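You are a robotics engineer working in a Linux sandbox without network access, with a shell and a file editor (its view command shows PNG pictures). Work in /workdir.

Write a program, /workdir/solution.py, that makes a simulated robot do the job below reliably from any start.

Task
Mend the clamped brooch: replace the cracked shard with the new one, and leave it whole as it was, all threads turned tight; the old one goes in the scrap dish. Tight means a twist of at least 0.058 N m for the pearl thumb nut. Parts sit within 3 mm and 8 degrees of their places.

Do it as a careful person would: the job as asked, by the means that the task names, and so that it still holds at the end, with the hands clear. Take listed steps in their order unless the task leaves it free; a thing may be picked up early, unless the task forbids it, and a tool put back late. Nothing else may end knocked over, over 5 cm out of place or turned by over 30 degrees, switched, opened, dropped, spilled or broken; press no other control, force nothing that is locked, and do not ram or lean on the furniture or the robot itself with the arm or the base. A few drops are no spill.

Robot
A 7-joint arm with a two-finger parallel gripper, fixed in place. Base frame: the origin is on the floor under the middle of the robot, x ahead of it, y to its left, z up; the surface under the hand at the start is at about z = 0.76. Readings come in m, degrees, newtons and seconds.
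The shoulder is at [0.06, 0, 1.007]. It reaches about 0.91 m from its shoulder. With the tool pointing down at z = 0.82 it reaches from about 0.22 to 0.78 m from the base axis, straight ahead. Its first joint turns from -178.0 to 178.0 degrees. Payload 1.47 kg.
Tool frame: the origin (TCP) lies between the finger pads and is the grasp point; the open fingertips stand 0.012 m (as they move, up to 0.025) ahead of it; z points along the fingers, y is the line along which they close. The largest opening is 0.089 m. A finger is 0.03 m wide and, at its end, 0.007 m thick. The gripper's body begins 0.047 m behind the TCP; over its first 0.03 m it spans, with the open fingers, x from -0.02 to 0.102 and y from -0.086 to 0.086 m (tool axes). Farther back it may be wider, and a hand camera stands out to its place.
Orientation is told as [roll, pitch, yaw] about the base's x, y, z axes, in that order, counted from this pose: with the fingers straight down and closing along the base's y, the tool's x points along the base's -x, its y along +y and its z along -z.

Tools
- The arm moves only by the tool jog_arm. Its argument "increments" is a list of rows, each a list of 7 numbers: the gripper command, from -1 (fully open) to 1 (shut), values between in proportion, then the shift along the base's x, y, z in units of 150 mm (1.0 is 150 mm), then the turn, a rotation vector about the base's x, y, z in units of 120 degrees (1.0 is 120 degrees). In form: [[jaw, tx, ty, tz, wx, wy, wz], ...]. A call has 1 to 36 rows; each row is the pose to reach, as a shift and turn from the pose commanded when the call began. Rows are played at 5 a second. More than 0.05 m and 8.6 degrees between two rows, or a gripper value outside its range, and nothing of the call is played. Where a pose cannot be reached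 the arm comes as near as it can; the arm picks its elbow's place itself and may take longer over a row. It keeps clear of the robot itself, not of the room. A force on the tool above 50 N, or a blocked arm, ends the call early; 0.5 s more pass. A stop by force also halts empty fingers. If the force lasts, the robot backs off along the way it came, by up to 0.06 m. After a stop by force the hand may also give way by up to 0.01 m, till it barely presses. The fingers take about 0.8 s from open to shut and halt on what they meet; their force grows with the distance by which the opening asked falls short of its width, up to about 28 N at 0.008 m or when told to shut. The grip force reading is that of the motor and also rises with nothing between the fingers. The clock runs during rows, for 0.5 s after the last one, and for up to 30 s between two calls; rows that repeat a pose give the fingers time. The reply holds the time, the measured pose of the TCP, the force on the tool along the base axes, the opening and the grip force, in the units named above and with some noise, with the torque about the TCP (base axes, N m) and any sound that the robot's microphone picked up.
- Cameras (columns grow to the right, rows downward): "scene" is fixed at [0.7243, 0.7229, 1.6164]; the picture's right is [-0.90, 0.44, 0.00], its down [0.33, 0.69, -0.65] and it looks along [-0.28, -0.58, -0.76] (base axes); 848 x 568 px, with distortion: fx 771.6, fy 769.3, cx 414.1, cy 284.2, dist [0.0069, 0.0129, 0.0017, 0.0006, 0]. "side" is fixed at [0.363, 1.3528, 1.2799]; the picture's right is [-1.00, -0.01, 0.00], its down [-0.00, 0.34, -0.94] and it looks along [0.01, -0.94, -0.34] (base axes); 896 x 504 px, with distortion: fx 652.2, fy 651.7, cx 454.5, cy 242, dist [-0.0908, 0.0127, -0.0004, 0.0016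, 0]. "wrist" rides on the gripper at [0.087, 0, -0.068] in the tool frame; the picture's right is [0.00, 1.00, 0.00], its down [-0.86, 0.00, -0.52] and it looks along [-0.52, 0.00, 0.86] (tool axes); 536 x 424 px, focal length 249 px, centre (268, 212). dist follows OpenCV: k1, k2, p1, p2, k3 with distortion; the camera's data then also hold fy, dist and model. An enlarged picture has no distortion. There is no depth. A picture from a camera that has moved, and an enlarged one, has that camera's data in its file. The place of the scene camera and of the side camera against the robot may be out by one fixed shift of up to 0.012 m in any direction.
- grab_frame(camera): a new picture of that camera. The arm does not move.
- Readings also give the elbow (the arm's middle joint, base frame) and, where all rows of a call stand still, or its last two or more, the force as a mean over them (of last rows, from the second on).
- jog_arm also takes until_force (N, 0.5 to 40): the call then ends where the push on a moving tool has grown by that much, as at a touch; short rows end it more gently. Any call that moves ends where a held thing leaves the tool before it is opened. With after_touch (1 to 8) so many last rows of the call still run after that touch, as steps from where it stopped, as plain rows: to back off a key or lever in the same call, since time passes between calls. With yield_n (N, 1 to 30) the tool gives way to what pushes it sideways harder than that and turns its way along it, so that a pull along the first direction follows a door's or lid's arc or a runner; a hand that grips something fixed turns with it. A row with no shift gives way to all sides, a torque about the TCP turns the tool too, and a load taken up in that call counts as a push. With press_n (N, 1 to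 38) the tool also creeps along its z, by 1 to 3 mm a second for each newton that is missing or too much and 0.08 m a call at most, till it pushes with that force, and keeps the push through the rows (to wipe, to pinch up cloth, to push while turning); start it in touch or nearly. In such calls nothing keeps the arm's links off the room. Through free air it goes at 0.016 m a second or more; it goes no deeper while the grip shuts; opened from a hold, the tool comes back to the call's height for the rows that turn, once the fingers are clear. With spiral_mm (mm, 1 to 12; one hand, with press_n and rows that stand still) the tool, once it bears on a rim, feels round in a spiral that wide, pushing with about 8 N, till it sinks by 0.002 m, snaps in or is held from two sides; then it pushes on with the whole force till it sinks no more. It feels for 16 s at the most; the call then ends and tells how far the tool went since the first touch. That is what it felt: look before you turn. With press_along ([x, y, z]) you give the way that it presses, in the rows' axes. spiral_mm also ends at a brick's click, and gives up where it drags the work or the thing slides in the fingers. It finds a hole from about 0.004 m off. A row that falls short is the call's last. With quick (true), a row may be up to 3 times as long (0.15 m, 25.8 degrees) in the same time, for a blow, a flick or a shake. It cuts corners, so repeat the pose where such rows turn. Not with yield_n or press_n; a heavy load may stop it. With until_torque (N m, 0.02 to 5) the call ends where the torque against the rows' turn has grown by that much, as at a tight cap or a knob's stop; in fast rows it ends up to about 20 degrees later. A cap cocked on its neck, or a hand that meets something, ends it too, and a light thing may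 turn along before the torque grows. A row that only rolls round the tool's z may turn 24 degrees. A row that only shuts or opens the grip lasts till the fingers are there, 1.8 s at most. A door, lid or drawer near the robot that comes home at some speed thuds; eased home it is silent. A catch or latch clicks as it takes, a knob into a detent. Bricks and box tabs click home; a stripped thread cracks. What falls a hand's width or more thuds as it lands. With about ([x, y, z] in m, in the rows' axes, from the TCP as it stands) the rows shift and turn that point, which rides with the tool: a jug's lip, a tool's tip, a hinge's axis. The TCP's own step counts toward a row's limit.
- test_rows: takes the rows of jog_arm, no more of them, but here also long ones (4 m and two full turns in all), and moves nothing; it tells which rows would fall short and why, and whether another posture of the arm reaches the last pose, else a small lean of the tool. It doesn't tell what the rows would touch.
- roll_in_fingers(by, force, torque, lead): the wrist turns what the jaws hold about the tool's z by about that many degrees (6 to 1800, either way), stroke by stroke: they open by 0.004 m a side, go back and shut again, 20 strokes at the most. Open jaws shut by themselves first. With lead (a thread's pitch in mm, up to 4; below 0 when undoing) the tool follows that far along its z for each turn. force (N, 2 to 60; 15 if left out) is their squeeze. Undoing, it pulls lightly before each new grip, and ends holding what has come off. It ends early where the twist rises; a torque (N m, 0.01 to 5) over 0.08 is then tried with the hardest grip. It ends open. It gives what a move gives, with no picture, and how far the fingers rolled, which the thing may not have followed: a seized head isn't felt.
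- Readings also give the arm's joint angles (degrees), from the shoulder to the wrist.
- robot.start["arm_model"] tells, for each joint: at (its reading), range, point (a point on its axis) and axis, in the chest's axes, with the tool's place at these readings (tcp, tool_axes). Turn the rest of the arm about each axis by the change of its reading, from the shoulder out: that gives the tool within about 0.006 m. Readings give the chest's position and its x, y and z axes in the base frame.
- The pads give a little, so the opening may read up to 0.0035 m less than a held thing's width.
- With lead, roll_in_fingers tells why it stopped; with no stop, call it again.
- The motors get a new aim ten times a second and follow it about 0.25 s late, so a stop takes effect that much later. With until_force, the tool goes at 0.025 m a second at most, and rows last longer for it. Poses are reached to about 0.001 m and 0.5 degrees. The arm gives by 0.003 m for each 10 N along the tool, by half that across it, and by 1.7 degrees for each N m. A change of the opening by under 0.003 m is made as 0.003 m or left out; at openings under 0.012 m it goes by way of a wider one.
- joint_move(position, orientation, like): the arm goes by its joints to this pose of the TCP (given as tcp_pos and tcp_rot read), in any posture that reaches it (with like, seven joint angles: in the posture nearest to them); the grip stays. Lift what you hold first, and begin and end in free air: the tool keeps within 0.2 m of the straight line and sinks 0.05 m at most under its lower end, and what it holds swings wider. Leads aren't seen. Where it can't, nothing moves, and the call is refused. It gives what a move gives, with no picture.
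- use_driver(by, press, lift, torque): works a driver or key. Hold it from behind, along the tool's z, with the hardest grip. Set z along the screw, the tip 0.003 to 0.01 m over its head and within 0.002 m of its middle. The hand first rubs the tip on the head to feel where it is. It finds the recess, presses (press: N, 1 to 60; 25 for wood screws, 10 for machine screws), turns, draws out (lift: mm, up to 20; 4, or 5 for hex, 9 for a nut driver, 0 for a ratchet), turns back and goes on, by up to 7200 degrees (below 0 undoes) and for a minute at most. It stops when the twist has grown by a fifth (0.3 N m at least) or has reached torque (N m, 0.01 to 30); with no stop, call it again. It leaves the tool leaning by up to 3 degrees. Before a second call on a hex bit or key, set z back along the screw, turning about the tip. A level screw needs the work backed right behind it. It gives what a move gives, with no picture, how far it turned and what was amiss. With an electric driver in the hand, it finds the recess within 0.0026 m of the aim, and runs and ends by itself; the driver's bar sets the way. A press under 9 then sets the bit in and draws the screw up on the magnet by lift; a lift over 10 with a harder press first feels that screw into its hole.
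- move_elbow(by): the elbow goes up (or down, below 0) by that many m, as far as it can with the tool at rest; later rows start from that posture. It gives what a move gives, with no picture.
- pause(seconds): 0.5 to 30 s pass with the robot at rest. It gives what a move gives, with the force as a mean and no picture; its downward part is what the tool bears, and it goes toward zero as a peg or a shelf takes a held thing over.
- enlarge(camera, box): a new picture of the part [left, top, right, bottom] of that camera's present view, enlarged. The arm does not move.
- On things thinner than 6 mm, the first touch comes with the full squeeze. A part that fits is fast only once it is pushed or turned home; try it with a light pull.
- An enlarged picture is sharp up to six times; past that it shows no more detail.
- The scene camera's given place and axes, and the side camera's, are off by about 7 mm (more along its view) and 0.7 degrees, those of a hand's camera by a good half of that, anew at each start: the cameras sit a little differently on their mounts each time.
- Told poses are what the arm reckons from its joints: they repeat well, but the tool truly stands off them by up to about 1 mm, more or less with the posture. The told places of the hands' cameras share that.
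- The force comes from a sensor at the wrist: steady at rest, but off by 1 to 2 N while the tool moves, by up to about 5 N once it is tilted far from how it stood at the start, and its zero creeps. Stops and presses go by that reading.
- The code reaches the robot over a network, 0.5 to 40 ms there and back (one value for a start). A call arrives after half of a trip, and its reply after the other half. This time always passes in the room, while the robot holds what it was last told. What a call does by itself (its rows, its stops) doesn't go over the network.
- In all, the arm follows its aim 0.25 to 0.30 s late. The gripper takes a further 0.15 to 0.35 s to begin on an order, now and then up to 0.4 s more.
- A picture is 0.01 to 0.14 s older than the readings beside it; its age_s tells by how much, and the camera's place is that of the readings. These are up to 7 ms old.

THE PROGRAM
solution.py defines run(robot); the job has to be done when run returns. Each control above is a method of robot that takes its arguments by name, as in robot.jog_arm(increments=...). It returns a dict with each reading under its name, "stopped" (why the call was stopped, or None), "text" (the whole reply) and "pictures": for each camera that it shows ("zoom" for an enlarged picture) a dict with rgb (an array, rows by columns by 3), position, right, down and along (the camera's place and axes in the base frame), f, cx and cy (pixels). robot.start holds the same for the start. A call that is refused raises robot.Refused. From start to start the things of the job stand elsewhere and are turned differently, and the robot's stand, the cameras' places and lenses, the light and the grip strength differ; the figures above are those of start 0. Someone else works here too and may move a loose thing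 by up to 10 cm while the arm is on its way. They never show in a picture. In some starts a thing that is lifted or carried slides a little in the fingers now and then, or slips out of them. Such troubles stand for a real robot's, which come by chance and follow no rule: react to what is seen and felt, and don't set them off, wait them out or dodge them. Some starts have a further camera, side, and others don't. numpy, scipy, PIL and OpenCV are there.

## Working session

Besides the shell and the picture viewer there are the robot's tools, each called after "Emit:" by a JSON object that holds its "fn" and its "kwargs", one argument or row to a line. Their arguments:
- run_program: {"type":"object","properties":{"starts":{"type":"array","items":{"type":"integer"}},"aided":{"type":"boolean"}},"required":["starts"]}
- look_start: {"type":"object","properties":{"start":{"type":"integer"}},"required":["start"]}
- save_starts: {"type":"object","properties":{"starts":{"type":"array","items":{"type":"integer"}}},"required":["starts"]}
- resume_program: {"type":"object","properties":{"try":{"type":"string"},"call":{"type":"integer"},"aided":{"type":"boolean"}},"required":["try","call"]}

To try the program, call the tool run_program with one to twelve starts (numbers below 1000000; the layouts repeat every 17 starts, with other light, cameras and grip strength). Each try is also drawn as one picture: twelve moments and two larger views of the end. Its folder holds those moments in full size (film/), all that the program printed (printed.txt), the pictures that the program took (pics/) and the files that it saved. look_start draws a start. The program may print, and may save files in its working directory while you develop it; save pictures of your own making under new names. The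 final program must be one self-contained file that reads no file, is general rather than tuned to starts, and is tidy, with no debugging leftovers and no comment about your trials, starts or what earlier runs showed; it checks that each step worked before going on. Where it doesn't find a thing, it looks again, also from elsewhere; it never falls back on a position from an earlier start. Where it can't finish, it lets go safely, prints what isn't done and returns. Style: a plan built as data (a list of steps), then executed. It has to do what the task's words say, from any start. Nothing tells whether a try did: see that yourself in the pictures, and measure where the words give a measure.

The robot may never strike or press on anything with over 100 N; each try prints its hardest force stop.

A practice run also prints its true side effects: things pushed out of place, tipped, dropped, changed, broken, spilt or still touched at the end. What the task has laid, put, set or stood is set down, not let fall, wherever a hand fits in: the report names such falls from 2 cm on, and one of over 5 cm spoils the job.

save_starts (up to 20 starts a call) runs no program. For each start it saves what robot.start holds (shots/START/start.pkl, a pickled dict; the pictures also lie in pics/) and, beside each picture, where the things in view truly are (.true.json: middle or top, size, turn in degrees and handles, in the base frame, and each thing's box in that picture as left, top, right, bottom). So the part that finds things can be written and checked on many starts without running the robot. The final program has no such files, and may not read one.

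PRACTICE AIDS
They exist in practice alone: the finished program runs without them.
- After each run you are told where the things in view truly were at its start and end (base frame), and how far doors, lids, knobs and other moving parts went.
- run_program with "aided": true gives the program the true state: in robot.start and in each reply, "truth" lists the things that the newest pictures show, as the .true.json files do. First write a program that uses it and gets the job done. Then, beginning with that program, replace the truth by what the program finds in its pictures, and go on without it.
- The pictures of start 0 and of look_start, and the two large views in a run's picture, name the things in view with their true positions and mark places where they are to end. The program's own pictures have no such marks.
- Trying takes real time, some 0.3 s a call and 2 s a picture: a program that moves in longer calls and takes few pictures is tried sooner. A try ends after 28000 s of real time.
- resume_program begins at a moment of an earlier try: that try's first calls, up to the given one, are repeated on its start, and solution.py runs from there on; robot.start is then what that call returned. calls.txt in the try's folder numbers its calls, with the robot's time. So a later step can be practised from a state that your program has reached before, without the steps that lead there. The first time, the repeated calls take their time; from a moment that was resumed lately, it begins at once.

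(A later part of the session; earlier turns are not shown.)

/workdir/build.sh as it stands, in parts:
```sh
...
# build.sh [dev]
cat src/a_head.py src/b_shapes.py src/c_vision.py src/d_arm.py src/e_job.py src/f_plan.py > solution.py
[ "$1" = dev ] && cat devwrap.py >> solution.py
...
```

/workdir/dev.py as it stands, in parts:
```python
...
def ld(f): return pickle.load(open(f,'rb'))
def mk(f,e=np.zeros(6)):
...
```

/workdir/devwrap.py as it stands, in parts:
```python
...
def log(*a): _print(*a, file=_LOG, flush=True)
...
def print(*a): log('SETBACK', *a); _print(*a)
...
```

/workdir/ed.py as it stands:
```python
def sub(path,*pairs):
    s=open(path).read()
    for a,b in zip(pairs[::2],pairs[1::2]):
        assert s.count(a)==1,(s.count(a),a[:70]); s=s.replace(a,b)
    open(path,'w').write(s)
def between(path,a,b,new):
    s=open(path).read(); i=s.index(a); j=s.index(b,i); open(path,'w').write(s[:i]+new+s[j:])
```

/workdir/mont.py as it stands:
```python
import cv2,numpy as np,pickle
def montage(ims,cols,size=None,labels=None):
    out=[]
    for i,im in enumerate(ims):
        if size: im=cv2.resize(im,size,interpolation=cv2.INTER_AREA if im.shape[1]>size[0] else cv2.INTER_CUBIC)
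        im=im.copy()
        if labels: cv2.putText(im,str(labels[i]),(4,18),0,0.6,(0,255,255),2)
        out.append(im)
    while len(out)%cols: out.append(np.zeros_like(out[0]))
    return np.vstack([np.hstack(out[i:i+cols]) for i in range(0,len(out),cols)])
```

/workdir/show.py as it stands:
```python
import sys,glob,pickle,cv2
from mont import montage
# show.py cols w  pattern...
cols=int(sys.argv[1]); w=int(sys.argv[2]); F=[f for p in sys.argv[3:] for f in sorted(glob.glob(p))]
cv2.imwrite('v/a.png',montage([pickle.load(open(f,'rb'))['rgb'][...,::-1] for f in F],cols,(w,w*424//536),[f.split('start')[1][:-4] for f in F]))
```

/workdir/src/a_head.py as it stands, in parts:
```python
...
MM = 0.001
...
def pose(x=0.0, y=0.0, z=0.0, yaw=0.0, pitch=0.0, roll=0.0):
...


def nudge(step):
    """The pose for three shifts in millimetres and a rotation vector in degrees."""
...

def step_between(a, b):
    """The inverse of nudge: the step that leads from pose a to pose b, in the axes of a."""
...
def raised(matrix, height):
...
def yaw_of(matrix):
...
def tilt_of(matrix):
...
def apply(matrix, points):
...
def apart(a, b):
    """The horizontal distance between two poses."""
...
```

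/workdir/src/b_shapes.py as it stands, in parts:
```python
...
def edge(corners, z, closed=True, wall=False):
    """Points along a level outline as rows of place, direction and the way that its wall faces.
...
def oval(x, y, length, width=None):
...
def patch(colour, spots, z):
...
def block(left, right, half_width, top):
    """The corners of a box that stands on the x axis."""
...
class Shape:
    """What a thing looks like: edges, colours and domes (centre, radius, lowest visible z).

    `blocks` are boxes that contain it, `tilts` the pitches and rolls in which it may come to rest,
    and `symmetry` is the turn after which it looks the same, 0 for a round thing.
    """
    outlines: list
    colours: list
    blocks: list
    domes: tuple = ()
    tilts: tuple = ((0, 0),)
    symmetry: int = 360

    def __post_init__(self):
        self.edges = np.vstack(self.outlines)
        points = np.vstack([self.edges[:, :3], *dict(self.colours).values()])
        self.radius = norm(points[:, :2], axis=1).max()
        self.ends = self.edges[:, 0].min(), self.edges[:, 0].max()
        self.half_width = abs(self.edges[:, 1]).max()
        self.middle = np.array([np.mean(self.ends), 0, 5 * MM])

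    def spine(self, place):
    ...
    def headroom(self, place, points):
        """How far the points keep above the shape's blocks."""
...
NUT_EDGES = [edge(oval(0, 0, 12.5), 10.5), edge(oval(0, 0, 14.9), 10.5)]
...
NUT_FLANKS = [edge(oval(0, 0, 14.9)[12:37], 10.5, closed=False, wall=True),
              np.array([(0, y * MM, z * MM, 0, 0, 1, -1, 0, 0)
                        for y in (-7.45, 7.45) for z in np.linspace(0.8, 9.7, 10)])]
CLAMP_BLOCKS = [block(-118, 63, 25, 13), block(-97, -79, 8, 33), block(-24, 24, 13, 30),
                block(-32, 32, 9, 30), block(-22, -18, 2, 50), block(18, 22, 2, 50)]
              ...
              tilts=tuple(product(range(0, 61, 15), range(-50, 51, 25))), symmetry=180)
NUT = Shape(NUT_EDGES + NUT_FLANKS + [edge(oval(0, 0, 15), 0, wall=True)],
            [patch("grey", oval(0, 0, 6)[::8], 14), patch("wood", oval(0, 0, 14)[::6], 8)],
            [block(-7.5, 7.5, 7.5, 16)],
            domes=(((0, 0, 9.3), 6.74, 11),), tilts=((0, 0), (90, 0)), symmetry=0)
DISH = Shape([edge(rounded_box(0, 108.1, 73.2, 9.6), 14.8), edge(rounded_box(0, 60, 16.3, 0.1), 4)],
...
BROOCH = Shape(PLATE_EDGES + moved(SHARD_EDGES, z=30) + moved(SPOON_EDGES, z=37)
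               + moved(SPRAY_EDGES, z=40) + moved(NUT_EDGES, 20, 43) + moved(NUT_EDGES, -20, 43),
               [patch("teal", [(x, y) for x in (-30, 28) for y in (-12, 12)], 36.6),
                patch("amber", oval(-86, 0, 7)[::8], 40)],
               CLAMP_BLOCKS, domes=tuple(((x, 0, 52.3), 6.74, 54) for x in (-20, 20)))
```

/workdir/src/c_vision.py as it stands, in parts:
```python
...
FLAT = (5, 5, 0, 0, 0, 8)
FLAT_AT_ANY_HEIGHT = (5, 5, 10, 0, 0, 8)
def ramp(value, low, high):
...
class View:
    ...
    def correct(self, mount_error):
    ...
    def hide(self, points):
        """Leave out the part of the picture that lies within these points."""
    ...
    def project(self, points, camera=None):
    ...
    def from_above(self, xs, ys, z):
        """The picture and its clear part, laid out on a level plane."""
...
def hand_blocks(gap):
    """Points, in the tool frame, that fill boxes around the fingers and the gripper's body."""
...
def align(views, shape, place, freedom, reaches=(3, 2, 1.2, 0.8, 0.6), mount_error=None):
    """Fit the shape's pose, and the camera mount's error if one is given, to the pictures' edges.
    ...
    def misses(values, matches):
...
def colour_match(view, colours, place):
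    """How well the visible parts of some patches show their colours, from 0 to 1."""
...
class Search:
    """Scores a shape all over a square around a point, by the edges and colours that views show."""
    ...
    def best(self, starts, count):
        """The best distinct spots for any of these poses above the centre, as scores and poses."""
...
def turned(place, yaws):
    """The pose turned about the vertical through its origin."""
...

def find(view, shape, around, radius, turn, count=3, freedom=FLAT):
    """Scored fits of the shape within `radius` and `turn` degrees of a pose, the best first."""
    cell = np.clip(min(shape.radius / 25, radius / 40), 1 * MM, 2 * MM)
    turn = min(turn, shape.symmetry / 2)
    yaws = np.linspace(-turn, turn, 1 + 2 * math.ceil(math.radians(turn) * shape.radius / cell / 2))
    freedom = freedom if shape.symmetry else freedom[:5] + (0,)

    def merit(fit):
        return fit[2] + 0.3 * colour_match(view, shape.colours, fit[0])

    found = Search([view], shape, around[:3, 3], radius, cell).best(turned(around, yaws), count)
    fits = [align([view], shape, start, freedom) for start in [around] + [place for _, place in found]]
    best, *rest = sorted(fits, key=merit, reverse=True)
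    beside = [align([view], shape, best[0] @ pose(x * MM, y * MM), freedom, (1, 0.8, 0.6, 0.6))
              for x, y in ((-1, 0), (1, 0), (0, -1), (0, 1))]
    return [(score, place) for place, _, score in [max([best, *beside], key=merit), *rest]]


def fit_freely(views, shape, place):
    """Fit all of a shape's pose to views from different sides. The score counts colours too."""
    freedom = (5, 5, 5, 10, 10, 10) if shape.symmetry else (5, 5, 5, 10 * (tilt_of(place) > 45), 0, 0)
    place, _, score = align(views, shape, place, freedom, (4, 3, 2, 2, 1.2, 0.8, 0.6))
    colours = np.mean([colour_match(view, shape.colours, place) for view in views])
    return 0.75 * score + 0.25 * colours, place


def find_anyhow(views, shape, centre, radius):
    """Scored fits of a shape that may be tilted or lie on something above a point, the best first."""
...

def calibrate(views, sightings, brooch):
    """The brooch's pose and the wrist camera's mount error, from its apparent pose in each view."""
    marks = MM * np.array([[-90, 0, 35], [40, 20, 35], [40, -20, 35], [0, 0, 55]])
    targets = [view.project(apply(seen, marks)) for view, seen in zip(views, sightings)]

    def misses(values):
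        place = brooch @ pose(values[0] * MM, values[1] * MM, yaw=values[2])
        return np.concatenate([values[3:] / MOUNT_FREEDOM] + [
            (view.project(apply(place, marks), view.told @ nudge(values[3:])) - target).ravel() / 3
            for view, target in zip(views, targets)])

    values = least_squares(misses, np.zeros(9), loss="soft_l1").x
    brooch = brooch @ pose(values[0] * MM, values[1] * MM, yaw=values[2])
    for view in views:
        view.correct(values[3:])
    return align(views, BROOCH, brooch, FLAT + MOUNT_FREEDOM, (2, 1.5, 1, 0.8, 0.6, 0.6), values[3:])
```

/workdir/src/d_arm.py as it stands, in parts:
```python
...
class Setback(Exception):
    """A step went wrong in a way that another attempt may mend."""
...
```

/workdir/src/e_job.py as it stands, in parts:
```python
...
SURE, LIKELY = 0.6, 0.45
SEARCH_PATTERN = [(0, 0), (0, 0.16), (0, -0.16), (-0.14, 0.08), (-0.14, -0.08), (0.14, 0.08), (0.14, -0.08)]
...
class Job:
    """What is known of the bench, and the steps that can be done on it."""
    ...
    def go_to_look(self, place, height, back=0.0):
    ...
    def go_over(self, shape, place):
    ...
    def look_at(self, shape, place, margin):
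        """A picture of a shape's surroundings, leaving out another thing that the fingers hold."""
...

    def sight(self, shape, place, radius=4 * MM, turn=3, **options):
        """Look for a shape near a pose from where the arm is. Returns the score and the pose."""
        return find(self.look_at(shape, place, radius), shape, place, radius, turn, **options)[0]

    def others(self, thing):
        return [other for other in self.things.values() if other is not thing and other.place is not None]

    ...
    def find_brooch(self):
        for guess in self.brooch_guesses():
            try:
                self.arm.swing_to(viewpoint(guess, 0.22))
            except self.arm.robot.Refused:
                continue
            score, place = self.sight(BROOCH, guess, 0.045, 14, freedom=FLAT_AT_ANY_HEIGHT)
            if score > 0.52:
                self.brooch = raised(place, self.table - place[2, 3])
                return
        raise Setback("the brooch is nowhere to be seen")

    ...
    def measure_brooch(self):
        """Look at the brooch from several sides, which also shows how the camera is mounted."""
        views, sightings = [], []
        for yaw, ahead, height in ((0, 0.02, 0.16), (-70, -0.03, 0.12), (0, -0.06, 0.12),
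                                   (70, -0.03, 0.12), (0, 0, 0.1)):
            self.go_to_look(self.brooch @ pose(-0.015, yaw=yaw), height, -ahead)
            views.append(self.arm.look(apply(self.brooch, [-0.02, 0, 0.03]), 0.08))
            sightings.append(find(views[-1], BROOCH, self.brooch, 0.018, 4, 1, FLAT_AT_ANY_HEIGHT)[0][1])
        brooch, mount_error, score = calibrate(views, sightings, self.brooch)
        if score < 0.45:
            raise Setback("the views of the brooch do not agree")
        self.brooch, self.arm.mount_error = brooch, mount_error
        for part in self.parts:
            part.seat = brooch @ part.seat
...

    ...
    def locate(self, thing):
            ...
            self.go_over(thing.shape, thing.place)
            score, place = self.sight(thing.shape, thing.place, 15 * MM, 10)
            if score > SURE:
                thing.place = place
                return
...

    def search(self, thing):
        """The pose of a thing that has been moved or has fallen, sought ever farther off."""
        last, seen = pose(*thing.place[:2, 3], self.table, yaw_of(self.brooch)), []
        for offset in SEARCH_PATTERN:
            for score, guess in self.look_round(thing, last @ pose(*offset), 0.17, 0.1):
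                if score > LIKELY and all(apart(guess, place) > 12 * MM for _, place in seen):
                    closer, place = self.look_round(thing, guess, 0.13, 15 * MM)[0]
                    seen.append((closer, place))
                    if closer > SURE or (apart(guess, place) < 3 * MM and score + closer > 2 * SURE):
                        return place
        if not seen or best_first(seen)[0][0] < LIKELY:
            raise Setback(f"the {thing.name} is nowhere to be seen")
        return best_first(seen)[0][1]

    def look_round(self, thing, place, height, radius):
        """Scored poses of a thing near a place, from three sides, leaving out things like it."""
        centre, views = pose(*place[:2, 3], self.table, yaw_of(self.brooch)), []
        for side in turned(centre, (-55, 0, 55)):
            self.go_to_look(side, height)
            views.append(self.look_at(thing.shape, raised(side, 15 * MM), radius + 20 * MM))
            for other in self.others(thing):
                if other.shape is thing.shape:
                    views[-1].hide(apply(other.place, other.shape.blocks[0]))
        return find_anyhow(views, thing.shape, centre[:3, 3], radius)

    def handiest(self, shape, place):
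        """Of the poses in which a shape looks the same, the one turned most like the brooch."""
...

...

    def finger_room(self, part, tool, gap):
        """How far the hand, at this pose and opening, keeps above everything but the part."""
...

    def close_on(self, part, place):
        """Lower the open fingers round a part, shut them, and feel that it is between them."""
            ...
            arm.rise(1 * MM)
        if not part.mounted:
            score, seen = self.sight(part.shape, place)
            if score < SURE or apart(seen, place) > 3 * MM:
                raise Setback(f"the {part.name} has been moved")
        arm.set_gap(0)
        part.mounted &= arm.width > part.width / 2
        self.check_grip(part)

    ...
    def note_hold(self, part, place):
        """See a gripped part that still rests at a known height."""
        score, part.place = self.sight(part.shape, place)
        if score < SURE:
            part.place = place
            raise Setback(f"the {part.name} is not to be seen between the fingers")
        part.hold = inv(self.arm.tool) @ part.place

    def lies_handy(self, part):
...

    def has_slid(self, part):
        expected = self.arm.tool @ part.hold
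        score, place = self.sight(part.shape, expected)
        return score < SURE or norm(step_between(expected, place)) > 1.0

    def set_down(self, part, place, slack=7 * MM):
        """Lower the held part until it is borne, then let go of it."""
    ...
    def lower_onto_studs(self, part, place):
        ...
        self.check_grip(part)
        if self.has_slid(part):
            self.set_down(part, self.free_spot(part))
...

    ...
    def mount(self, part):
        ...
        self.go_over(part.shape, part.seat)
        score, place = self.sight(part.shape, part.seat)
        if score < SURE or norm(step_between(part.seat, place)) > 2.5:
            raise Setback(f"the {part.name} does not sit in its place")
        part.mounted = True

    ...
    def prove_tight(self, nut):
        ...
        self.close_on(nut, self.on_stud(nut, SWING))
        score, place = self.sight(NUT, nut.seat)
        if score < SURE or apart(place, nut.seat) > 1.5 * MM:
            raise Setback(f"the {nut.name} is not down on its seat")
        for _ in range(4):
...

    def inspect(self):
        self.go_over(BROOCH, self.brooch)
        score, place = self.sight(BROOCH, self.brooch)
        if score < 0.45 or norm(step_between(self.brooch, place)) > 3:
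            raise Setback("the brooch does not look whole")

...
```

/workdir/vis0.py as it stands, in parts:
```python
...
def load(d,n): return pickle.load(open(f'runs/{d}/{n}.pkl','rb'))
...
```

```bash
cd /workdir && export OMP_NUM_THREADS=1 OPENBLAS_NUM_THREADS=1; python3 - <<'E'
from ed import *
sub('src/c_vision.py',
'''    found = Search([view], shape, around[:3, 3], radius, cell).best(turned(around, yaws), count)
    fits = [align([view], shape, start, freedom) for start in [around] + [place for _, place in found]]
''','''    heights = np.unique(np.array([-1.2, -0.6, 0, 0.6, 1.2]) * freedom[2] * MM)
    starts = [raised(start, height) for start in turned(around, yaws) for height in heights]
    found = Search([view], shape, around[:3, 3], radius, cell).best(starts, 3)
    fits = [align([view], shape, start, freedom) for start in [around, *(fit[1] for fit in found)]]
''',
'def find(view, shape, around, radius, turn, count=3, freedom=FLAT):','def find(view, shape, around, radius, turn, freedom=FLAT):')
between('src/c_vision.py','def calibrate(','    def misses(values):\n        place = brooch','''def calibrate(views, brooch):
    """The brooch's pose and the wrist camera's mount error, from its apparent pose in each view."""
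    marks = MM * np.array([[-90, 0, 35], [40, 20, 35], [40, -20, 35], [0, 0, 55]])
    sightings = [find(view, BROOCH, brooch, 0.02, 4, FLAT_AT_ANY_HEIGHT)[0] for view in views]
    targets = [(view, view.project(apply(seen, marks)), ramp(score, 0.2, 0.6) ** 2 / 3)
               for view, (score, seen) in zip(views, sightings)]

''')
sub('src/c_vision.py','''            (view.project(apply(place, marks), view.told @ nudge(values[3:])) - target).ravel() / 3
            for view, target in zip(views, targets)])
''','''            trust * (view.project(apply(place, marks), view.told @ nudge(values[3:])) - seen).ravel()
            for view, seen, trust in targets])
''')
E
cat > t14.py <<'E'
from dev import *
import os
rng=np.random.default_rng(int(sys.argv[1]))
for run in sorted(glob.glob('runs/02[357]_*')+glob.glob('runs/03[01]_*'))[int(sys.argv[1])%2::2]:
    f=glob.glob(run+'/state02_*'); g=glob.glob(run+'/state03_*')
    if not f or not g: continue
    B1=ld(g[0]); e1=B1['arm']['mount_error']; B1=B1['brooch']
    L=open(run+'/log.txt').read().split('STEP measure brooch')[1].split('STEP')[0]
    ids=[int(l.split()[1]) for l in L.splitlines() if 'LOOK' in l][:5]
    V=[mk(f'{run}/{i:03d}.pkl') for i in ids]; V0=mk(f'{run}/001.pkl')
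    want=np.r_[rng.uniform(-6,6,2),rng.choice([-15,15]),rng.uniform(-.8,.8,3)]
    for v in V+[V0]: v.told=v.told@nudge(e1)@inv(nudge(want)); v.correct(np.zeros(6))
    t=time.process_time()
    s0,B0=find(V0,BROOCH,B1@pose(*rng.uniform(-.02,.02,2),yaw=rng.uniform(-6,6)),.045,14,FLAT_AT_ANY_HEIGHT)[0]; B0[2,3]=B1[2,3]
    B,e,sc=calibrate(V,B0); B2,e2,sc2=calibrate(V,B)
    print(run[5:],'first',round(s0,2),'cal',round(sc,2),round(sc2,2),'de',(e2-want).round(1),'dB',step_between(B1,B)[[0,1,5]].round(1),step_between(B1,B2)[[0,1,5]].round(1),'B0',step_between(B0,B)[[0,1,5]].round(0),round(time.process_time()-t,1))
E
(timeout 560 python3 t14.py 0 > /tmp/a.txt &  timeout 560 python3 t14.py 1 > /tmp/b.txt; wait); cat /tmp/a.txt /tmp/b.txt
```

```text
023_start103 first 0.62 cal 0.64 0.64 de [ 0.  0.  0.  0. -0. -0.] dB [0. 0. 0.] [0. 0. 0.] B0 [ 6. -5. -0.] 8.7
023_start124 first 0.66 cal 0.62 0.62 de [ 0.   0.  -0.1 -0.  -0.   0. ] dB [-0.1 -0.  -0. ] [-0.1 -0.  -0. ] B0 [ 2. -6.  1.] 8.6
025_start120 first 0.62 cal 0.65 0.65 de [-0.  0.  0.  0.  0. -0.] dB [0. 0. 0.] [0. 0. 0.] B0 [ 6.  2. -0.] 8.6
025_start145 first 0.66 cal 0.6 0.6 de [-0. -0.  0. -0.  0.  0.] dB [0. 0. 0.] [0. 0. 0.] B0 [ 4. -6. -0.] 9.1
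027_start200 first 0.7 cal 0.67 0.67 de [ 0.9  0.4  0.5 -0.1  0.   0. ] dB [-0.7 -1.   0. ] [-0.7 -1.   0. ] B0 [11. -4.  1.] 9.5
027_start202 first 0.68 cal 0.69 0.69 de [ 0.  0.  0.  0. -0. -0.] dB [-0. -0.  0.] [-0. -0.  0.] B0 [11.  4. -0.] 9.6
027_start206 first 0.65 cal 0.66 0.66 de [ 0. -0.  0. -0. -0. -0.] dB [-0.  0.  0.] [-0. -0.  0.] B0 [ 3.  6. -0.] 9.0
027_start211 first 0.69 cal 0.69 0.69 de [ 0.  0.  0.  0. -0.  0.] dB [ 0.  0. -0.] [ 0.  0. -0.] B0 [8. 1. 0.] 10.0
030_start310 first 0.71 cal 0.63 0.63 de [ 0.  0. -0.  0. -0. -0.] dB [0. 0. 0.] [0. 0. 0.] B0 [-1.  1. -1.] 9.8
030_start318 first 0.69 cal 0.68 0.68 de [-0. -0. -0. -0.  0. -0.] dB [-0.  0.  0.] [-0.  0.  0.] B0 [-12.  -7.   0.] 9.8
031_start323 first 0.63 cal 0.63 0.63 de [ 0.  0. -0.  0. -0. -0.] dB [0. 0. 0.] [0. 0. 0.] B0 [-12.  -5.  -0.] 8.2
031_start333 first 0.66 cal 0.64 0.64 de [ 0.  0. -0.  0. -0. -0.] dB [-0.  0. -0.] [-0.  0. -0.] B0 [-15. -10.   0.] 8.3
023_start113 first 0.68 cal 0.66 0.66 de [-0. -0.  0. -0.  0.  0.] dB [-0. -0. -0.] [-0. -0. -0.] B0 [6. 2. 0.] 8.8
023_start139 first 0.69 cal 0.64 0.64 de [ 0.  -0.2  0.2 -0.1  0.   0.1] dB [ 0.  -0.1 -0.1] [ 0.  -0.1 -0.1] B0 [ 5.  6. -1.] 9.0
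025_start141 first 0.69 cal 0.68 0.68 de [-0.  0. -0. -0.  0.  0.] dB [0. 0. 0.] [-0.  0.  0.] B0 [-4.  2. -0.] 9.1
025_start156 first 0.7 cal 0.67 0.67 de [ 0.  0.  0.  0. -0.  0.] dB [ 0. -0. -0.] [ 0. -0. -0.] B0 [ 8. -4.  0.] 9.1
027_start201 first 0.68 cal 0.65 0.65 de [ 0.  -0.   0.1 -0.  -0.   0.1] dB [ 0.  -0.  -0.1] [ 0. -0. -0.] B0 [5. 0. 1.] 9.6
027_start203 first 0.72 cal 0.66 0.66 de [ 0. -0.  0. -0. -0. -0.] dB [-0.  0.  0.] [-0.  0.  0.] B0 [ 4.  2. -0.] 9.4
027_start210 first 0.65 cal 0.61 0.61 de [-0.  0. -0.  0.  0. -0.] dB [-0.  0.  0.] [-0.  0.  0.] B0 [-6. -1. -1.] 9.0
027_start213 first 0.67 cal 0.66 0.66 de [ 0.  0. -0.  0. -0. -0.] dB [ 0. -0. -0.] [ 0. -0. -0.] B0 [-2.  1. -0.] 9.5
030_start317 first 0.7 cal 0.63 0.63 de [ 0.3 -0.  -0.  -0.  -0.1 -0.1] dB [0. 0. 0.] [0. 0. 0.] B0 [-13.  -5.   1.] 9.7
030_start320 first 0.67 cal 0.63 0.63 de [-0. -0. -0. -0.  0.  0.] dB [ 0. -0. -0.] [ 0. -0. -0.] B0 [ 6. -6.  1.] 9.8
031_start331 first 0.68 cal 0.66 0.66 de [ 0. -0.  0. -0. -0. -0.] dB [-0.  0.  0.] [0. 0. 0.] B0 [ 3.  7. -0.] 8.7
031_start334 first 0.66 cal 0.66 0.66 de [ 0.  0.  0.  0. -0. -0.] dB [-0. -0. -0.] [ 0. -0. -0.] B0 [6. 2. 0.] 8.5
```

View /workdir/v/a.png

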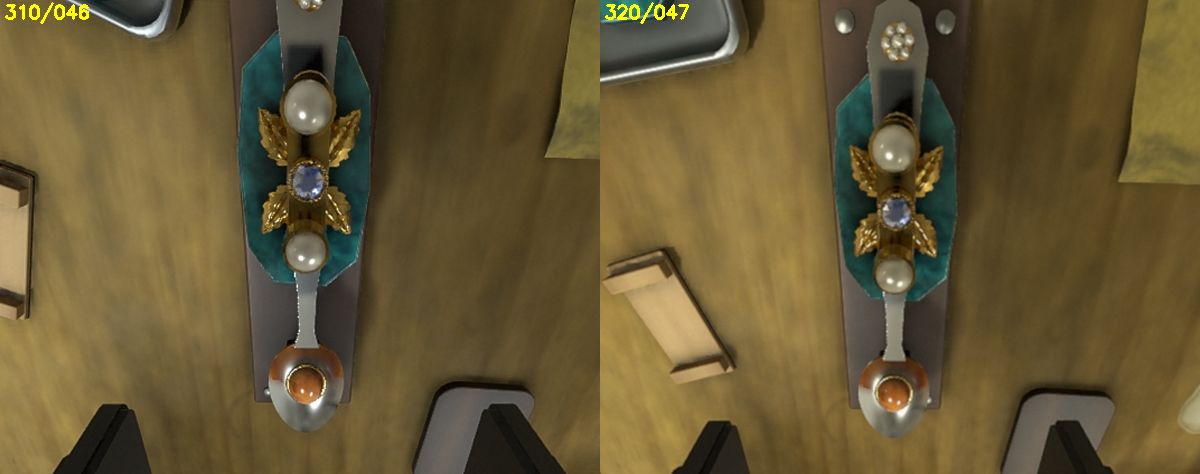

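```bash
cd /workdir && export OMP_NUM_THREADS=1 OPENBLAS_NUM_THREADS=1; python3 - <<'E'
from ed import *
sub('src/b_shapes.py',
'''    `blocks` are boxes that contain it, `tilts` the pitches and rolls in which it may come to rest,
    and `symmetry` is the turn after which it looks the same, 0 for a round thing.
''','''    `blocks` are boxes that contain it, `tilts` the pitches and rolls in which it may come to rest,
    and `symmetry` is the turn after which it looks the same, 0 for a round thing. It counts as
    seen in a picture where more than the share `sure` of its edges is matched.
''',
'''    symmetry: int = 360
''','''    symmetry: int = 360
    sure: float = 0.6
''',
'''CLAMP_BLOCKS = [''','''NUT_UNDERSIDE = [edge(oval(0, 0, diameter), 0) * np.r_[np.ones(8), -1] for diameter in (5, 14.9)]
CLAMP_BLOCKS = [''',
'''NUT = Shape(NUT_EDGES + NUT_FLANKS + [edge(oval(0, 0, 15), 0, wall=True)],''','''NUT = Shape(NUT_EDGES + NUT_FLANKS + NUT_UNDERSIDE + [edge(oval(0, 0, 15), 0, wall=True)],''',
'''            [block(-7.5, 7.5, 7.5, 16)],
            domes=(((0, 0, 9.3), 6.74, 11),), tilts=((0, 0), (90, 0)), symmetry=0)''','''            [block(-7.5, 7.5, 7.5, 16)], domes=(((0, 0, 9.3), 6.74, 11),),
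            tilts=((0, 0), (90, 0), (180, 0)), symmetry=0, sure=0.74)''',
'''domes=tuple(((x, 0, 52.3), 6.74, 54) for x in (-20, 20)))''','''domes=tuple(((x, 0, 52.3), 6.74, 54) for x in (-20, 20)), sure=0.5)''')
sub('src/c_vision.py',
'''    freedom = (5, 5, 5, 10, 10, 10) if shape.symmetry else (5, 5, 5, 10 * (tilt_of(place) > 45), 0, 0)
    place, _, score = align(views, shape, place, freedom, (4, 3, 2, 2, 1.2, 0.8, 0.6))
''','''    turns = (10, 10, 10) if shape.symmetry else (10 * (45 < tilt_of(place) < 135), 0, 0)
    place, _, score = align(views, shape, place, (5, 5, 5, *turns), (4, 3, 2, 2, 1.2, 0.8, 0.6))
''')
E='src/e_job.py'
between(E,'    def sight(self','    def others(self','''    def sight(self, shape, place, radius=4 * MM, turn=3, freedom=FLAT):
        """The pose of a shape near a place as seen from where the arm is, or None."""
        view = self.look_at(shape, place, radius)
        score, place = find(view, shape, place, radius, turn, freedom)[0]
        return place if score > shape.sure else None

    def is_at(self, shape, place, tolerance):
        seen = self.sight(shape, place)
        return seen is not None and norm(step_between(place, seen)) < tolerance

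''')
sub(E,'''            score, place = self.sight(BROOCH, guess, 0.045, 14, freedom=FLAT_AT_ANY_HEIGHT)
            if score > 0.52:
''','''            place = self.sight(BROOCH, guess, 0.045, 14, FLAT_AT_ANY_HEIGHT)
            if place is not None:
''',
'''        views, sightings = [], []
''','''        views = []
''',
'''            sightings.append(find(views[-1], BROOCH, self.brooch, 0.018, 4, 1, FLAT_AT_ANY_HEIGHT)[0][1])
        brooch, mount_error, score = calibrate(views, sightings, self.brooch)
        if score < 0.45:
''','''        brooch, mount_error, score = calibrate(views, self.brooch)
        if score < BROOCH.sure:
''',
'''            score, place = self.sight(thing.shape, thing.place, 15 * MM, 10)
            if score > SURE:
''','''            place = self.sight(thing.shape, thing.place, 15 * MM, 10)
            if place is not None:
''',
'''            score, seen = self.sight(part.shape, place)
            if score < SURE or apart(seen, place) > 3 * MM:
                raise Setback(f"the {part.name} has been moved")
''','''@@''',
'''        if not part.mounted:
@@''','''        if not part.mounted and not self.is_at(part.shape, place, 4):
            raise Setback(f"the {part.name} has been moved")
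''',
'''        score, part.place = self.sight(part.shape, place)
        if score < SURE:
            part.place = place
            raise Setback(f"the {part.name} is not to be seen between the fingers")
        part.hold = inv(self.arm.tool) @ part.place
''','''        seen = self.sight(part.shape, place)
        if seen is None:
            raise Setback(f"the {part.name} is not to be seen between the fingers")
        part.place, part.hold = seen, inv(self.arm.tool) @ seen
''',
'''    def has_slid(self, part):
        expected = self.arm.tool @ part.hold
        score, place = self.sight(part.shape, expected)
        return score < SURE or norm(step_between(expected, place)) > 1.0

''','',
'''        if self.has_slid(part):''','''        if not self.is_at(part.shape, arm.tool @ part.hold, 1):''',
'''        score, place = self.sight(part.shape, part.seat)
        if score < SURE or norm(step_between(part.seat, place)) > 2.5:
''','''        if not self.is_at(part.shape, part.seat, 2.5):
''',
'''        score, place = self.sight(NUT, nut.seat)
        if score < SURE or apart(place, nut.seat) > 1.5 * MM:
''','''        if not self.is_at(NUT, nut.seat, 1.5):
''',
'''        self.go_over(BROOCH, self.brooch)
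        score, place = self.sight(BROOCH, self.brooch)
        if score < 0.45 or norm(step_between(self.brooch, place)) > 3:
''','''        self.go_to_look(self.brooch, 0.17)
        if not self.is_at(BROOCH, self.brooch, 3):
''')
between(E,'    def search(self','    def handiest(','''    def search(self, thing):
        """The pose of a thing that has been moved or has fallen, sought ever farther off."""
        last, seen = pose(*thing.place[:2, 3], self.table, yaw_of(self.brooch)), []
        for offset in SEARCH_PATTERN:
            for score, guess in self.look_round(thing, last @ pose(*offset), 0.17, 0.1):
                if score < LIKELY or any(apart(guess, place) < 12 * MM for place in seen):
                    continue
                seen.append(guess)
                for closer, place in self.look_round(thing, guess, 0.13, 15 * MM)[:1]:
                    if closer > SURE or (apart(guess, place) < 3 * MM and score + closer > 2 * SURE):
                        return place
        raise Setback(f"the {thing.name} is nowhere to be seen")

    def look_round(self, thing, place, height, radius):
        """Scored poses of a thing near a place, from three sides, that are not other things."""
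        centre, views = pose(*place[:2, 3], self.table, yaw_of(self.brooch)), []
        for side in turned(centre, (-55, 0, 55)):
            self.go_to_look(side, height)
            views.append(self.look_at(thing.shape, raised(side, 15 * MM), radius + 20 * MM))
            for other in self.others(thing):
                if other.shape is thing.shape:
                    views[-1].hide(apply(other.place, other.shape.blocks[0]))
        return [(score, fit) for score, fit in find_anyhow(views, thing.shape, centre[:3, 3], radius)
                if self.headroom(thing, apply(fit, [thing.shape.middle])) > -9 * MM]

''')
between(E,'    def finger_room(self','    def close_on(','''    def headroom(self, thing, points):
        """How far some points keep above the table, the clamp and all things but one."""
        return min(points[:, 2].min() - self.table, BROOCH.headroom(self.brooch, points),
                   *(other.shape.headroom(other.place, points) for other in self.others(thing)))

    def finger_room(self, part, tool, gap):
        return self.headroom(part, apply(tool, np.vstack(hand_blocks(gap))))

''')
E
cat > t15.py <<'E'
from dev import *
import re
# re-run all nut searches of the torture runs
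for run in sorted(glob.glob('runs/031_*')):
    L=open(run+'/log.txt').read().splitlines(); looks=[]; step=None; n=0; done=set()
    for i,l in enumerate(L):
        if l.startswith('STEP'): step=l; st=None
        if 'LOOK' in l: looks.append(int(l.split()[1]))
        if 'ANYHOW' in l and 'nut' in step:
            r=float(l.split()[2]); 
            if r>.05 and len(sys.argv)<2: continue
            c=np.array([float(x) for x in re.findall(r'\[([^\]]*)\]',l)[1].split()])/1000
            key=tuple((c/.01).round()); 
            if key in done: continue
            done.add(key)
            call=step.split('after call ')[1].split()[0]; st=ld(sorted(glob.glob(f'{run}/state*_{call}.pk'))[-1])
            class R: start=ld('shots/0/start.pkl')
            job=Job(R); job.table,job.brooch=st['table'],st['brooch']
            for k,d in st['things'].items(): job.things[k].place=d['place']
            nut=job.things['outer nut' if 'outer' in step else 'inner nut']
            V=[mk(f'{run}/{k:03d}.pkl',st['arm']['mount_error']) for k in looks[-3:]]
            for v in V:
                for o in job.others(nut):
                    if o.shape is NUT: v.hide(apply(o.place,NUT.blocks[0]))
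            F=find_anyhow(V,NUT,np.r_[c[:2],job.table],r)
            tr=[(t['centre'],t['tilt']) for t in V[1].truth if 'nut' in t['name']]
            print(run[-3:],[(round(float(s),2),round(tilt_of(p)),round(job.headroom(nut,apply(p,[NUT.middle]))*1000)) for s,p in F[:4]],(apply(F[0][1],NUT.middle)*1000).round(),min(tr,key=lambda t:norm(t[0]-c)) if tr else None)
E
timeout 560 python3 t15.py
```

```text
323 [(0.67, 90, 8), (0.67, 90, 8), (0.47, 180, 6), (0.39, 90, 4)] [533. 329. 768.] ([0.535, 0.33, 0.768], 90)
323 [(0.69, 90, 8), (0.46, 0, 5), (0.43, 0, 9), (0.37, 180, 5)] [543. 305. 767.] ([0.542, 0.303, 0.768], 90)
323 [(0.58, 0, -13), (0.58, 0, -13), (0.49, 180, -13), (0.46, 90, -12)] [451. 273. 792.] ([0.45, 0.343, 0.811], 0)
323 [(0.61, 0, -13), (0.57, 180, -4), (0.52, 90, -2), (0.51, 90, 2)] [450. 360. 800.] ([0.45, 0.343, 0.811], 0)
323 [(0.51, 180, -5), (0.47, 0, -5), (0.41, 0, -5), (0.39, 180, -5)] [451. 413. 795.] ([0.45, 0.343, 0.811], 0)
323 [(0.46, 90, 6), (0.46, 90, 22), (0.43, 90, 32), (0.43, 90, 8)] [465. 238. 766.] ([0.45, 0.343, 0.811], 0)
323 [(0.48, 90, 7), (0.46, 90, 23), (0.45, 90, 4), (0.45, 90, 6)] [431. 238. 767.] ([0.45, 0.343, 0.811], 0)
323 [(0.42, 90, 11), (0.4, 90, 7), (0.39, 90, 6), (0.38, 90, 7)] [345. 507. 771.] ([0.45, 0.343, 0.811], 0)
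323 [(0.4, 90, 12), (0.38, 90, 4), (0.38, 90, 7), (0.36, 90, 10)] [330. 506. 772.] ([0.45, 0.343, 0.811], 0)
323 [(0.49, 0, -6), (0.41, 180, -3), (0.36, 90, 15), (0.35, 90, -17)] [451. 413. 794.] ([0.45, 0.343, 0.811], 0)
323 [(0.61, 0, -13), (0.56, 90, -1), (0.56, 180, -4), (0.49, 90, -12)] [450. 360. 800.] ([0.45, 0.343, 0.811], 0)
323 [(0.4, 90, 8), (0.39, 0, -12), (0.39, 90, 10), (0.38, 90, 7)] [343. 506. 768.] ([0.45, 0.343, 0.811], 0)
323 [(0.4, 90, 9), (0.4, 90, 13), (0.38, 90, 12), (0.37, 90, 7)] [336. 506. 768.] ([0.45, 0.343, 0.811], 0)
323 [(0.54, 180, -5), (0.46, 0, -6), (0.4, 180, -5), (0.38, 0, -6)] [451. 413. 795.] ([0.45, 0.343, 0.811], 0)
323 [(0.48, 0, -5), (0.45, 180, -4), (0.36, 90, -18), (0.36, 0, -9)] [451. 413. 795.] ([0.45, 0.343, 0.811], 0)
331 [(0.62, 0, -13), (0.53, 180, -14), (0.53, 0, -13), (0.53, 180, -12)] [450. 323. 792.] ([0.45, 0.393, 0.811], 0)
331 [(0.57, 180, -3), (0.57, 0, -14), (0.56, 90, -4), (0.51, 90, -38)] [450. 412. 809.] ([0.45, 0.393, 0.811], 0)
333 [(0.68, 180, 11), (0.66, 0, 11), (0.38, 90, 14), (0.37, 90, 15)] [465. 407. 771.] ([0.465, 0.407, 0.768], 180)
333 [(0.73, 180, 11), (0.67, 0, 11), (0.66, 0, 11), (0.39, 90, 16)] [393. -35. 771.] ([0.393, -0.035, 0.768], 180)
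334 [(0.85, 0, 6), (0.84, 0, 6), (0.51, 180, 15), (0.46, 90, 6)] [472. -65. 765.] ([0.472, -0.065, 0.768], 0)
334 [(0.69, 180, 11), (0.69, 0, 10), (0.67, 0, 11), (0.44, 0, 5)] [502. -83. 770.] ([0.502, -0.083, 0.768], 180)
334 [(0.74, 90, 8), (0.56, 90, 7), (0.5, 0, 7), (0.5, 0, 6)] [734. -25. 768.] ([0.731, -0.027, 0.768], 90)
```

```bash
cd /workdir && export OMP_NUM_THREADS=1 OPENBLAS_NUM_THREADS=1; python3 - <<'E'
from ed import *
sub('src/b_shapes.py','''    domes: tuple = ()
''','''    colours_below: tuple = ()
    domes: tuple = ()
''',
'''            [block(-7.5, 7.5, 7.5, 16)], domes=(((0, 0, 9.3), 6.74, 11),),
            tilts=((0, 0), (90, 0), (180, 0)), symmetry=0, sure=0.74)''','''            [block(-7.5, 7.5, 7.5, 16)], (patch("wood", oval(0, 0, 9)[::6], 0),),
            domes=(((0, 0, 9.3), 6.74, 11),), tilts=((0, 0), (90, 0), (180, 0)), symmetry=0, sure=0.74)''')
sub('src/c_vision.py','''    colours = np.mean([colour_match(view, shape.colours, place) for view in views])
    return 0.75 * score + 0.25 * colours, place
''','''    colours = shape.colours_below if tilt_of(place) > 135 else shape.colours
    hues = np.mean([colour_match(view, colours, place) for view in views])
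    return 0.75 * score + 0.25 * hues, place
''')
E
timeout 560 python3 t15.py
```

```text
323 [(0.67, 90, 8), (0.67, 90, 8), (0.53, 180, 6), (0.45, 180, 20)] [533. 329. 768.] ([0.535, 0.33, 0.768], 90)
323 [(0.69, 90, 8), (0.49, 180, 5), (0.46, 0, 5), (0.43, 0, 9)] [543. 305. 767.] ([0.542, 0.303, 0.768], 90)
323 [(0.62, 180, -13), (0.58, 0, -13), (0.58, 0, -13), (0.55, 180, -12)] [451. 273. 792.] ([0.45, 0.343, 0.811], 0)
323 [(0.61, 0, -13), (0.52, 90, -2), (0.52, 180, -4), (0.51, 90, 2)] [450. 360. 800.] ([0.45, 0.343, 0.811], 0)
323 [(0.47, 0, -5), (0.41, 180, -5), (0.41, 0, -5), (0.37, 90, 0)] [451. 413. 795.] ([0.45, 0.343, 0.811], 0)
323 [(0.46, 90, 6), (0.46, 90, 22), (0.43, 90, 32), (0.43, 90, 8)] [465. 238. 766.] ([0.45, 0.343, 0.811], 0)
323 [(0.48, 90, 7), (0.46, 90, 23), (0.45, 90, 4), (0.45, 90, 6)] [431. 238. 767.] ([0.45, 0.343, 0.811], 0)
323 [(0.42, 90, 11), (0.4, 90, 7), (0.39, 90, 6), (0.38, 90, 7)] [345. 507. 771.] ([0.45, 0.343, 0.811], 0)
323 [(0.4, 90, 12), (0.38, 90, 4), (0.38, 90, 7), (0.36, 90, 10)] [330. 506. 772.] ([0.45, 0.343, 0.811], 0)
323 [(0.49, 0, -6), (0.36, 90, 15), (0.35, 90, -17), (0.35, 0, -10)] [451. 413. 794.] ([0.45, 0.343, 0.811], 0)
323 [(0.61, 0, -13), (0.56, 90, -1), (0.52, 180, -4), (0.5, 180, -33)] [450. 360. 800.] ([0.45, 0.343, 0.811], 0)
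323 [(0.4, 90, 8), (0.39, 0, -12), (0.39, 90, 10), (0.38, 90, 7)] [343. 506. 768.] ([0.45, 0.343, 0.811], 0)
323 [(0.4, 90, 9), (0.4, 90, 13), (0.38, 90, 12), (0.37, 90, 7)] [336. 506. 768.] ([0.45, 0.343, 0.811], 0)
323 [(0.46, 0, -6), (0.45, 180, -5), (0.38, 0, -6), (0.35, 90, -4)] [451. 413. 794.] ([0.45, 0.343, 0.811], 0)
323 [(0.48, 0, -5), (0.36, 90, -18), (0.36, 180, -4), (0.36, 0, -9)] [451. 413. 795.] ([0.45, 0.343, 0.811], 0)
331 [(0.67, 180, -14), (0.66, 180, -12), (0.62, 0, -13), (0.53, 0, -13)] [450. 323. 791.] ([0.45, 0.393, 0.811], 0)
331 [(0.57, 0, -14), (0.56, 90, -4), (0.52, 180, -37), (0.52, 180, -3)] [450. 410. 798.] ([0.45, 0.393, 0.811], 0)
333 [(0.81, 180, 11), (0.66, 0, 11), (0.4, 180, 45), (0.39, 180, 46)] [465. 407. 771.] ([0.465, 0.407, 0.768], 180)
333 [(0.76, 180, 11), (0.67, 0, 11), (0.66, 0, 11), (0.44, 180, 22)] [393. -35. 771.] ([0.393, -0.035, 0.768], 180)
334 [(0.85, 0, 6), (0.84, 0, 6), (0.46, 90, 6), (0.42, 90, 8)] [472. -65. 765.] ([0.472, -0.065, 0.768], 0)
334 [(0.82, 180, 11), (0.69, 0, 10), (0.67, 0, 11), (0.47, 180, 23)] [502. -83. 770.] ([0.502, -0.083, 0.768], 180)
334 [(0.74, 90, 8), (0.62, 180, 8), (0.6, 180, 7), (0.56, 90, 7)] [734. -25. 768.] ([0.731, -0.027, 0.768], 90)
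```

```bash
cd /workdir && export OMP_NUM_THREADS=1; grep "STEP\|LOOK\|INJECT" runs/031_start323/log.txt | awk '/LOOK/{printf "%s ",$2; next}{printf "\n%s: ", substr($0,1,44)}' | sed -n 8,32p; python3 - <<'E'
import pickle,glob
last=None
for f in sorted(glob.glob('runs/031_start323/[0-9]*.pkl')):
    t=[x for x in pickle.load(open(f,'rb'))['truth'] or [] if 'cloth' in x['name']]
    if t and t[0].get('centre')!=last: last=t[0].get('centre'); print(f[-7:],last)
E
```

```text
STEP set aside outer nut after call 28 MB 23: 12 
STEP set aside inner nut after call 77 MB 23: 13 
INJECT drop inner nut at [-39.7 -72.3  73.2]: 14 15 16 17 18 19 20 21 22 
STEP set aside leaf spray after call 171 MB : 23 
INJECT drop leaf spray at [  9.9 -88.2  17.6: 24 25 26 27 28 29 30 31 
STEP set aside spoon after call 210 MB 230 4: 32 
INJECT drop spoon at [-187.1   -0.2   72. ]: 33 34 35 36 37 38 39 40 
INJECT moved scrap dish 67: 
STEP scrap cracked shard after call 251 MB 2: 41 42 43 44 45 46 47 48 49 50 51 
INJECT moved new shard 71: 
STEP mount new shard after call 285 MB 230 5: 52 53 54 55 56 57 58 59 60 61 62 
STEP mount spoon after call 317 MB 230 600.9: 63 64 65 
INJECT drop spoon at [-148.6    0.5   71.8]: 66 67 68 69 70 71 72 73 74 75 
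STEP mount leaf spray after call 365 MB 230 : 76 77 78 
INJECT drop leaf spray at [ 0.4 -0.4 54.3]: 79 80 81 82 83 84 85 86 87 88 
STEP screw on inner nut after call 410 MB 23: 89 90 91 
INJECT drop inner nut at [-48.  -95.8  69.9]: 92 93 94 95 96 97 98 99 100 101 
STEP screw on outer nut after call 497 MB 23: 102 103 104 
INJECT drop outer nut at [-53.9 151.2  70. ]: 105 106 107 108 109 110 111 112 113 114 115 116 117 118 119 120 121 122 123 124 125 126 127 128 129 130 131 132 133 134 135 136 137 138 139 140 141 142 143 144 145 146 147 148 149 150 151 152 153 154 155 156 157 158 159 160 161 162 163 164 165 166 167 168 169 170 171 172 173 174 175 176 177 178 179 180 181 182 183 184 185 186 187 188 189 190 191 192 193 194 195 196 197 198 199 200 201 202 203 204 205 206 207 208 209 210 211 212 213 214 215 216 217 218 219 220 221 222 223 224 225 226 227 
STEP withdraw after call 794 MB 230 1413.2: 001.pkl [0.61, 0.44, 0.761]
032.pkl [0.608, 0.438, 0.762]
079.pkl [0.517, 0.398, 0.768]
085.pkl [0.516, 0.398, 0.768]
086.pkl [0.517, 0.398, 0.768]
087.pkl [0.516, 0.399, 0.77]
088.pkl [0.516, 0.398, 0.768]
```

```bash
cd /workdir && python3 show.py 3 400 'runs/031_start323/02[49].pkl' 'runs/031_start323/031.pkl' 'runs/031_start323/07[689].pkl' && echo ok
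```

```text
ok
```

View /workdir/v/a.png

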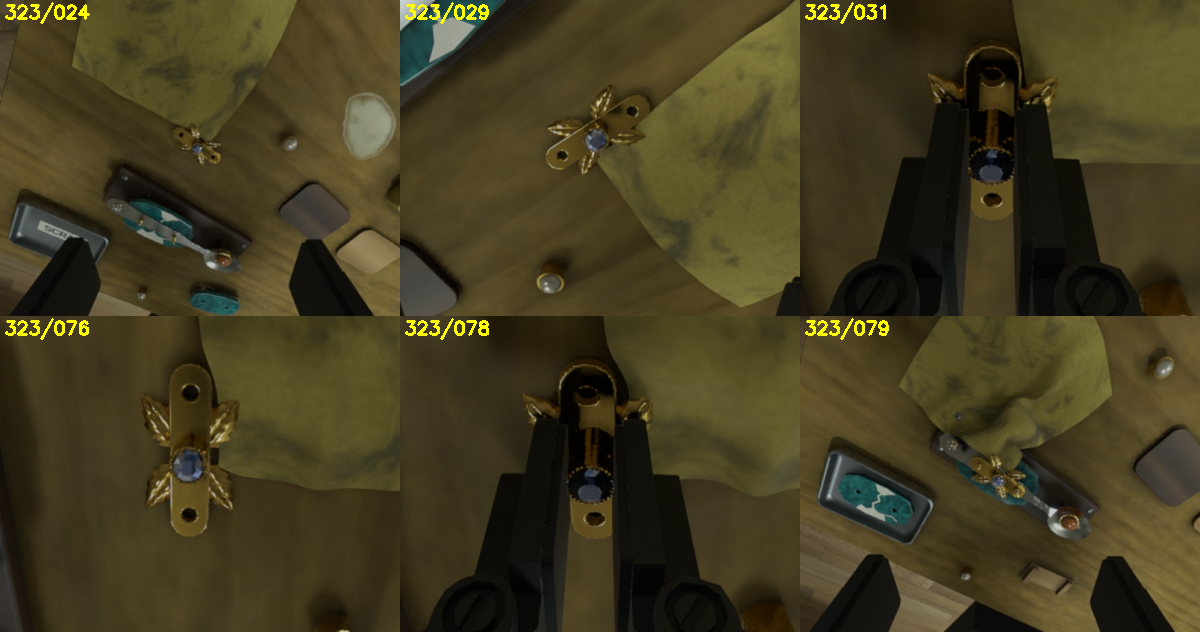

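```bash
cd /workdir && export OMP_NUM_THREADS=1; cat > t16.py <<'E'
from dev import *
def load(run):
    st=ld(glob.glob(run+'/state06_*')[0]); L=open(run+'/log.txt').read().split('STEP survey table')[1].split('STEP')[0]
    ids=[int(l.split()[1]) for l in L.splitlines() if 'LOOK' in l][-3:]
    return st,ids
if __name__=='__main__':
  ims=[]
  for run in sys.argv[1:]:
    run='runs/'+run; st,ids=load(run); B=st['brooch']; V=[mk(f'{run}/{i:03d}.pkl') for i in ids]
    xs,ys,c=st['room']; acc=np.zeros((len(ys),len(xs),3)); 
    for v in V[::-1]:
        rgb,cl=v.from_above(xs,ys,.76); acc[cl>.99]=rgb[cl>.99]
    im=np.uint8(np.clip(acc*160/np.median(acc[acc.sum(-1)>0][:,0]),0,255))[...,::-1].copy(); m=im.copy(); m[c<=0]=m[c<=0]//3+np.uint8([0,0,90])
    for n,t in st['things'].items():
        if t.get('parking') is not None: x,y=t['parking'][:2,3]; cv2.circle(m,(int((x-xs[0])/.002),int((y-ys[0])/.002)),3,(255,255,255),-1)
    ims+=[cv2.resize(i[90:410,130:450],None,fx=1.5,fy=1.5)[::-1] for i in (im,m)]
  cv2.imwrite('v/a.png',montage(ims,2 if len(ims)<3 else 4,(480,480) if len(ims)<3 else (380,380),[str(i) for i in range(len(ims))]))
E
python3 t16.py 031_start323 && echo ok
```

```text
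ok
```

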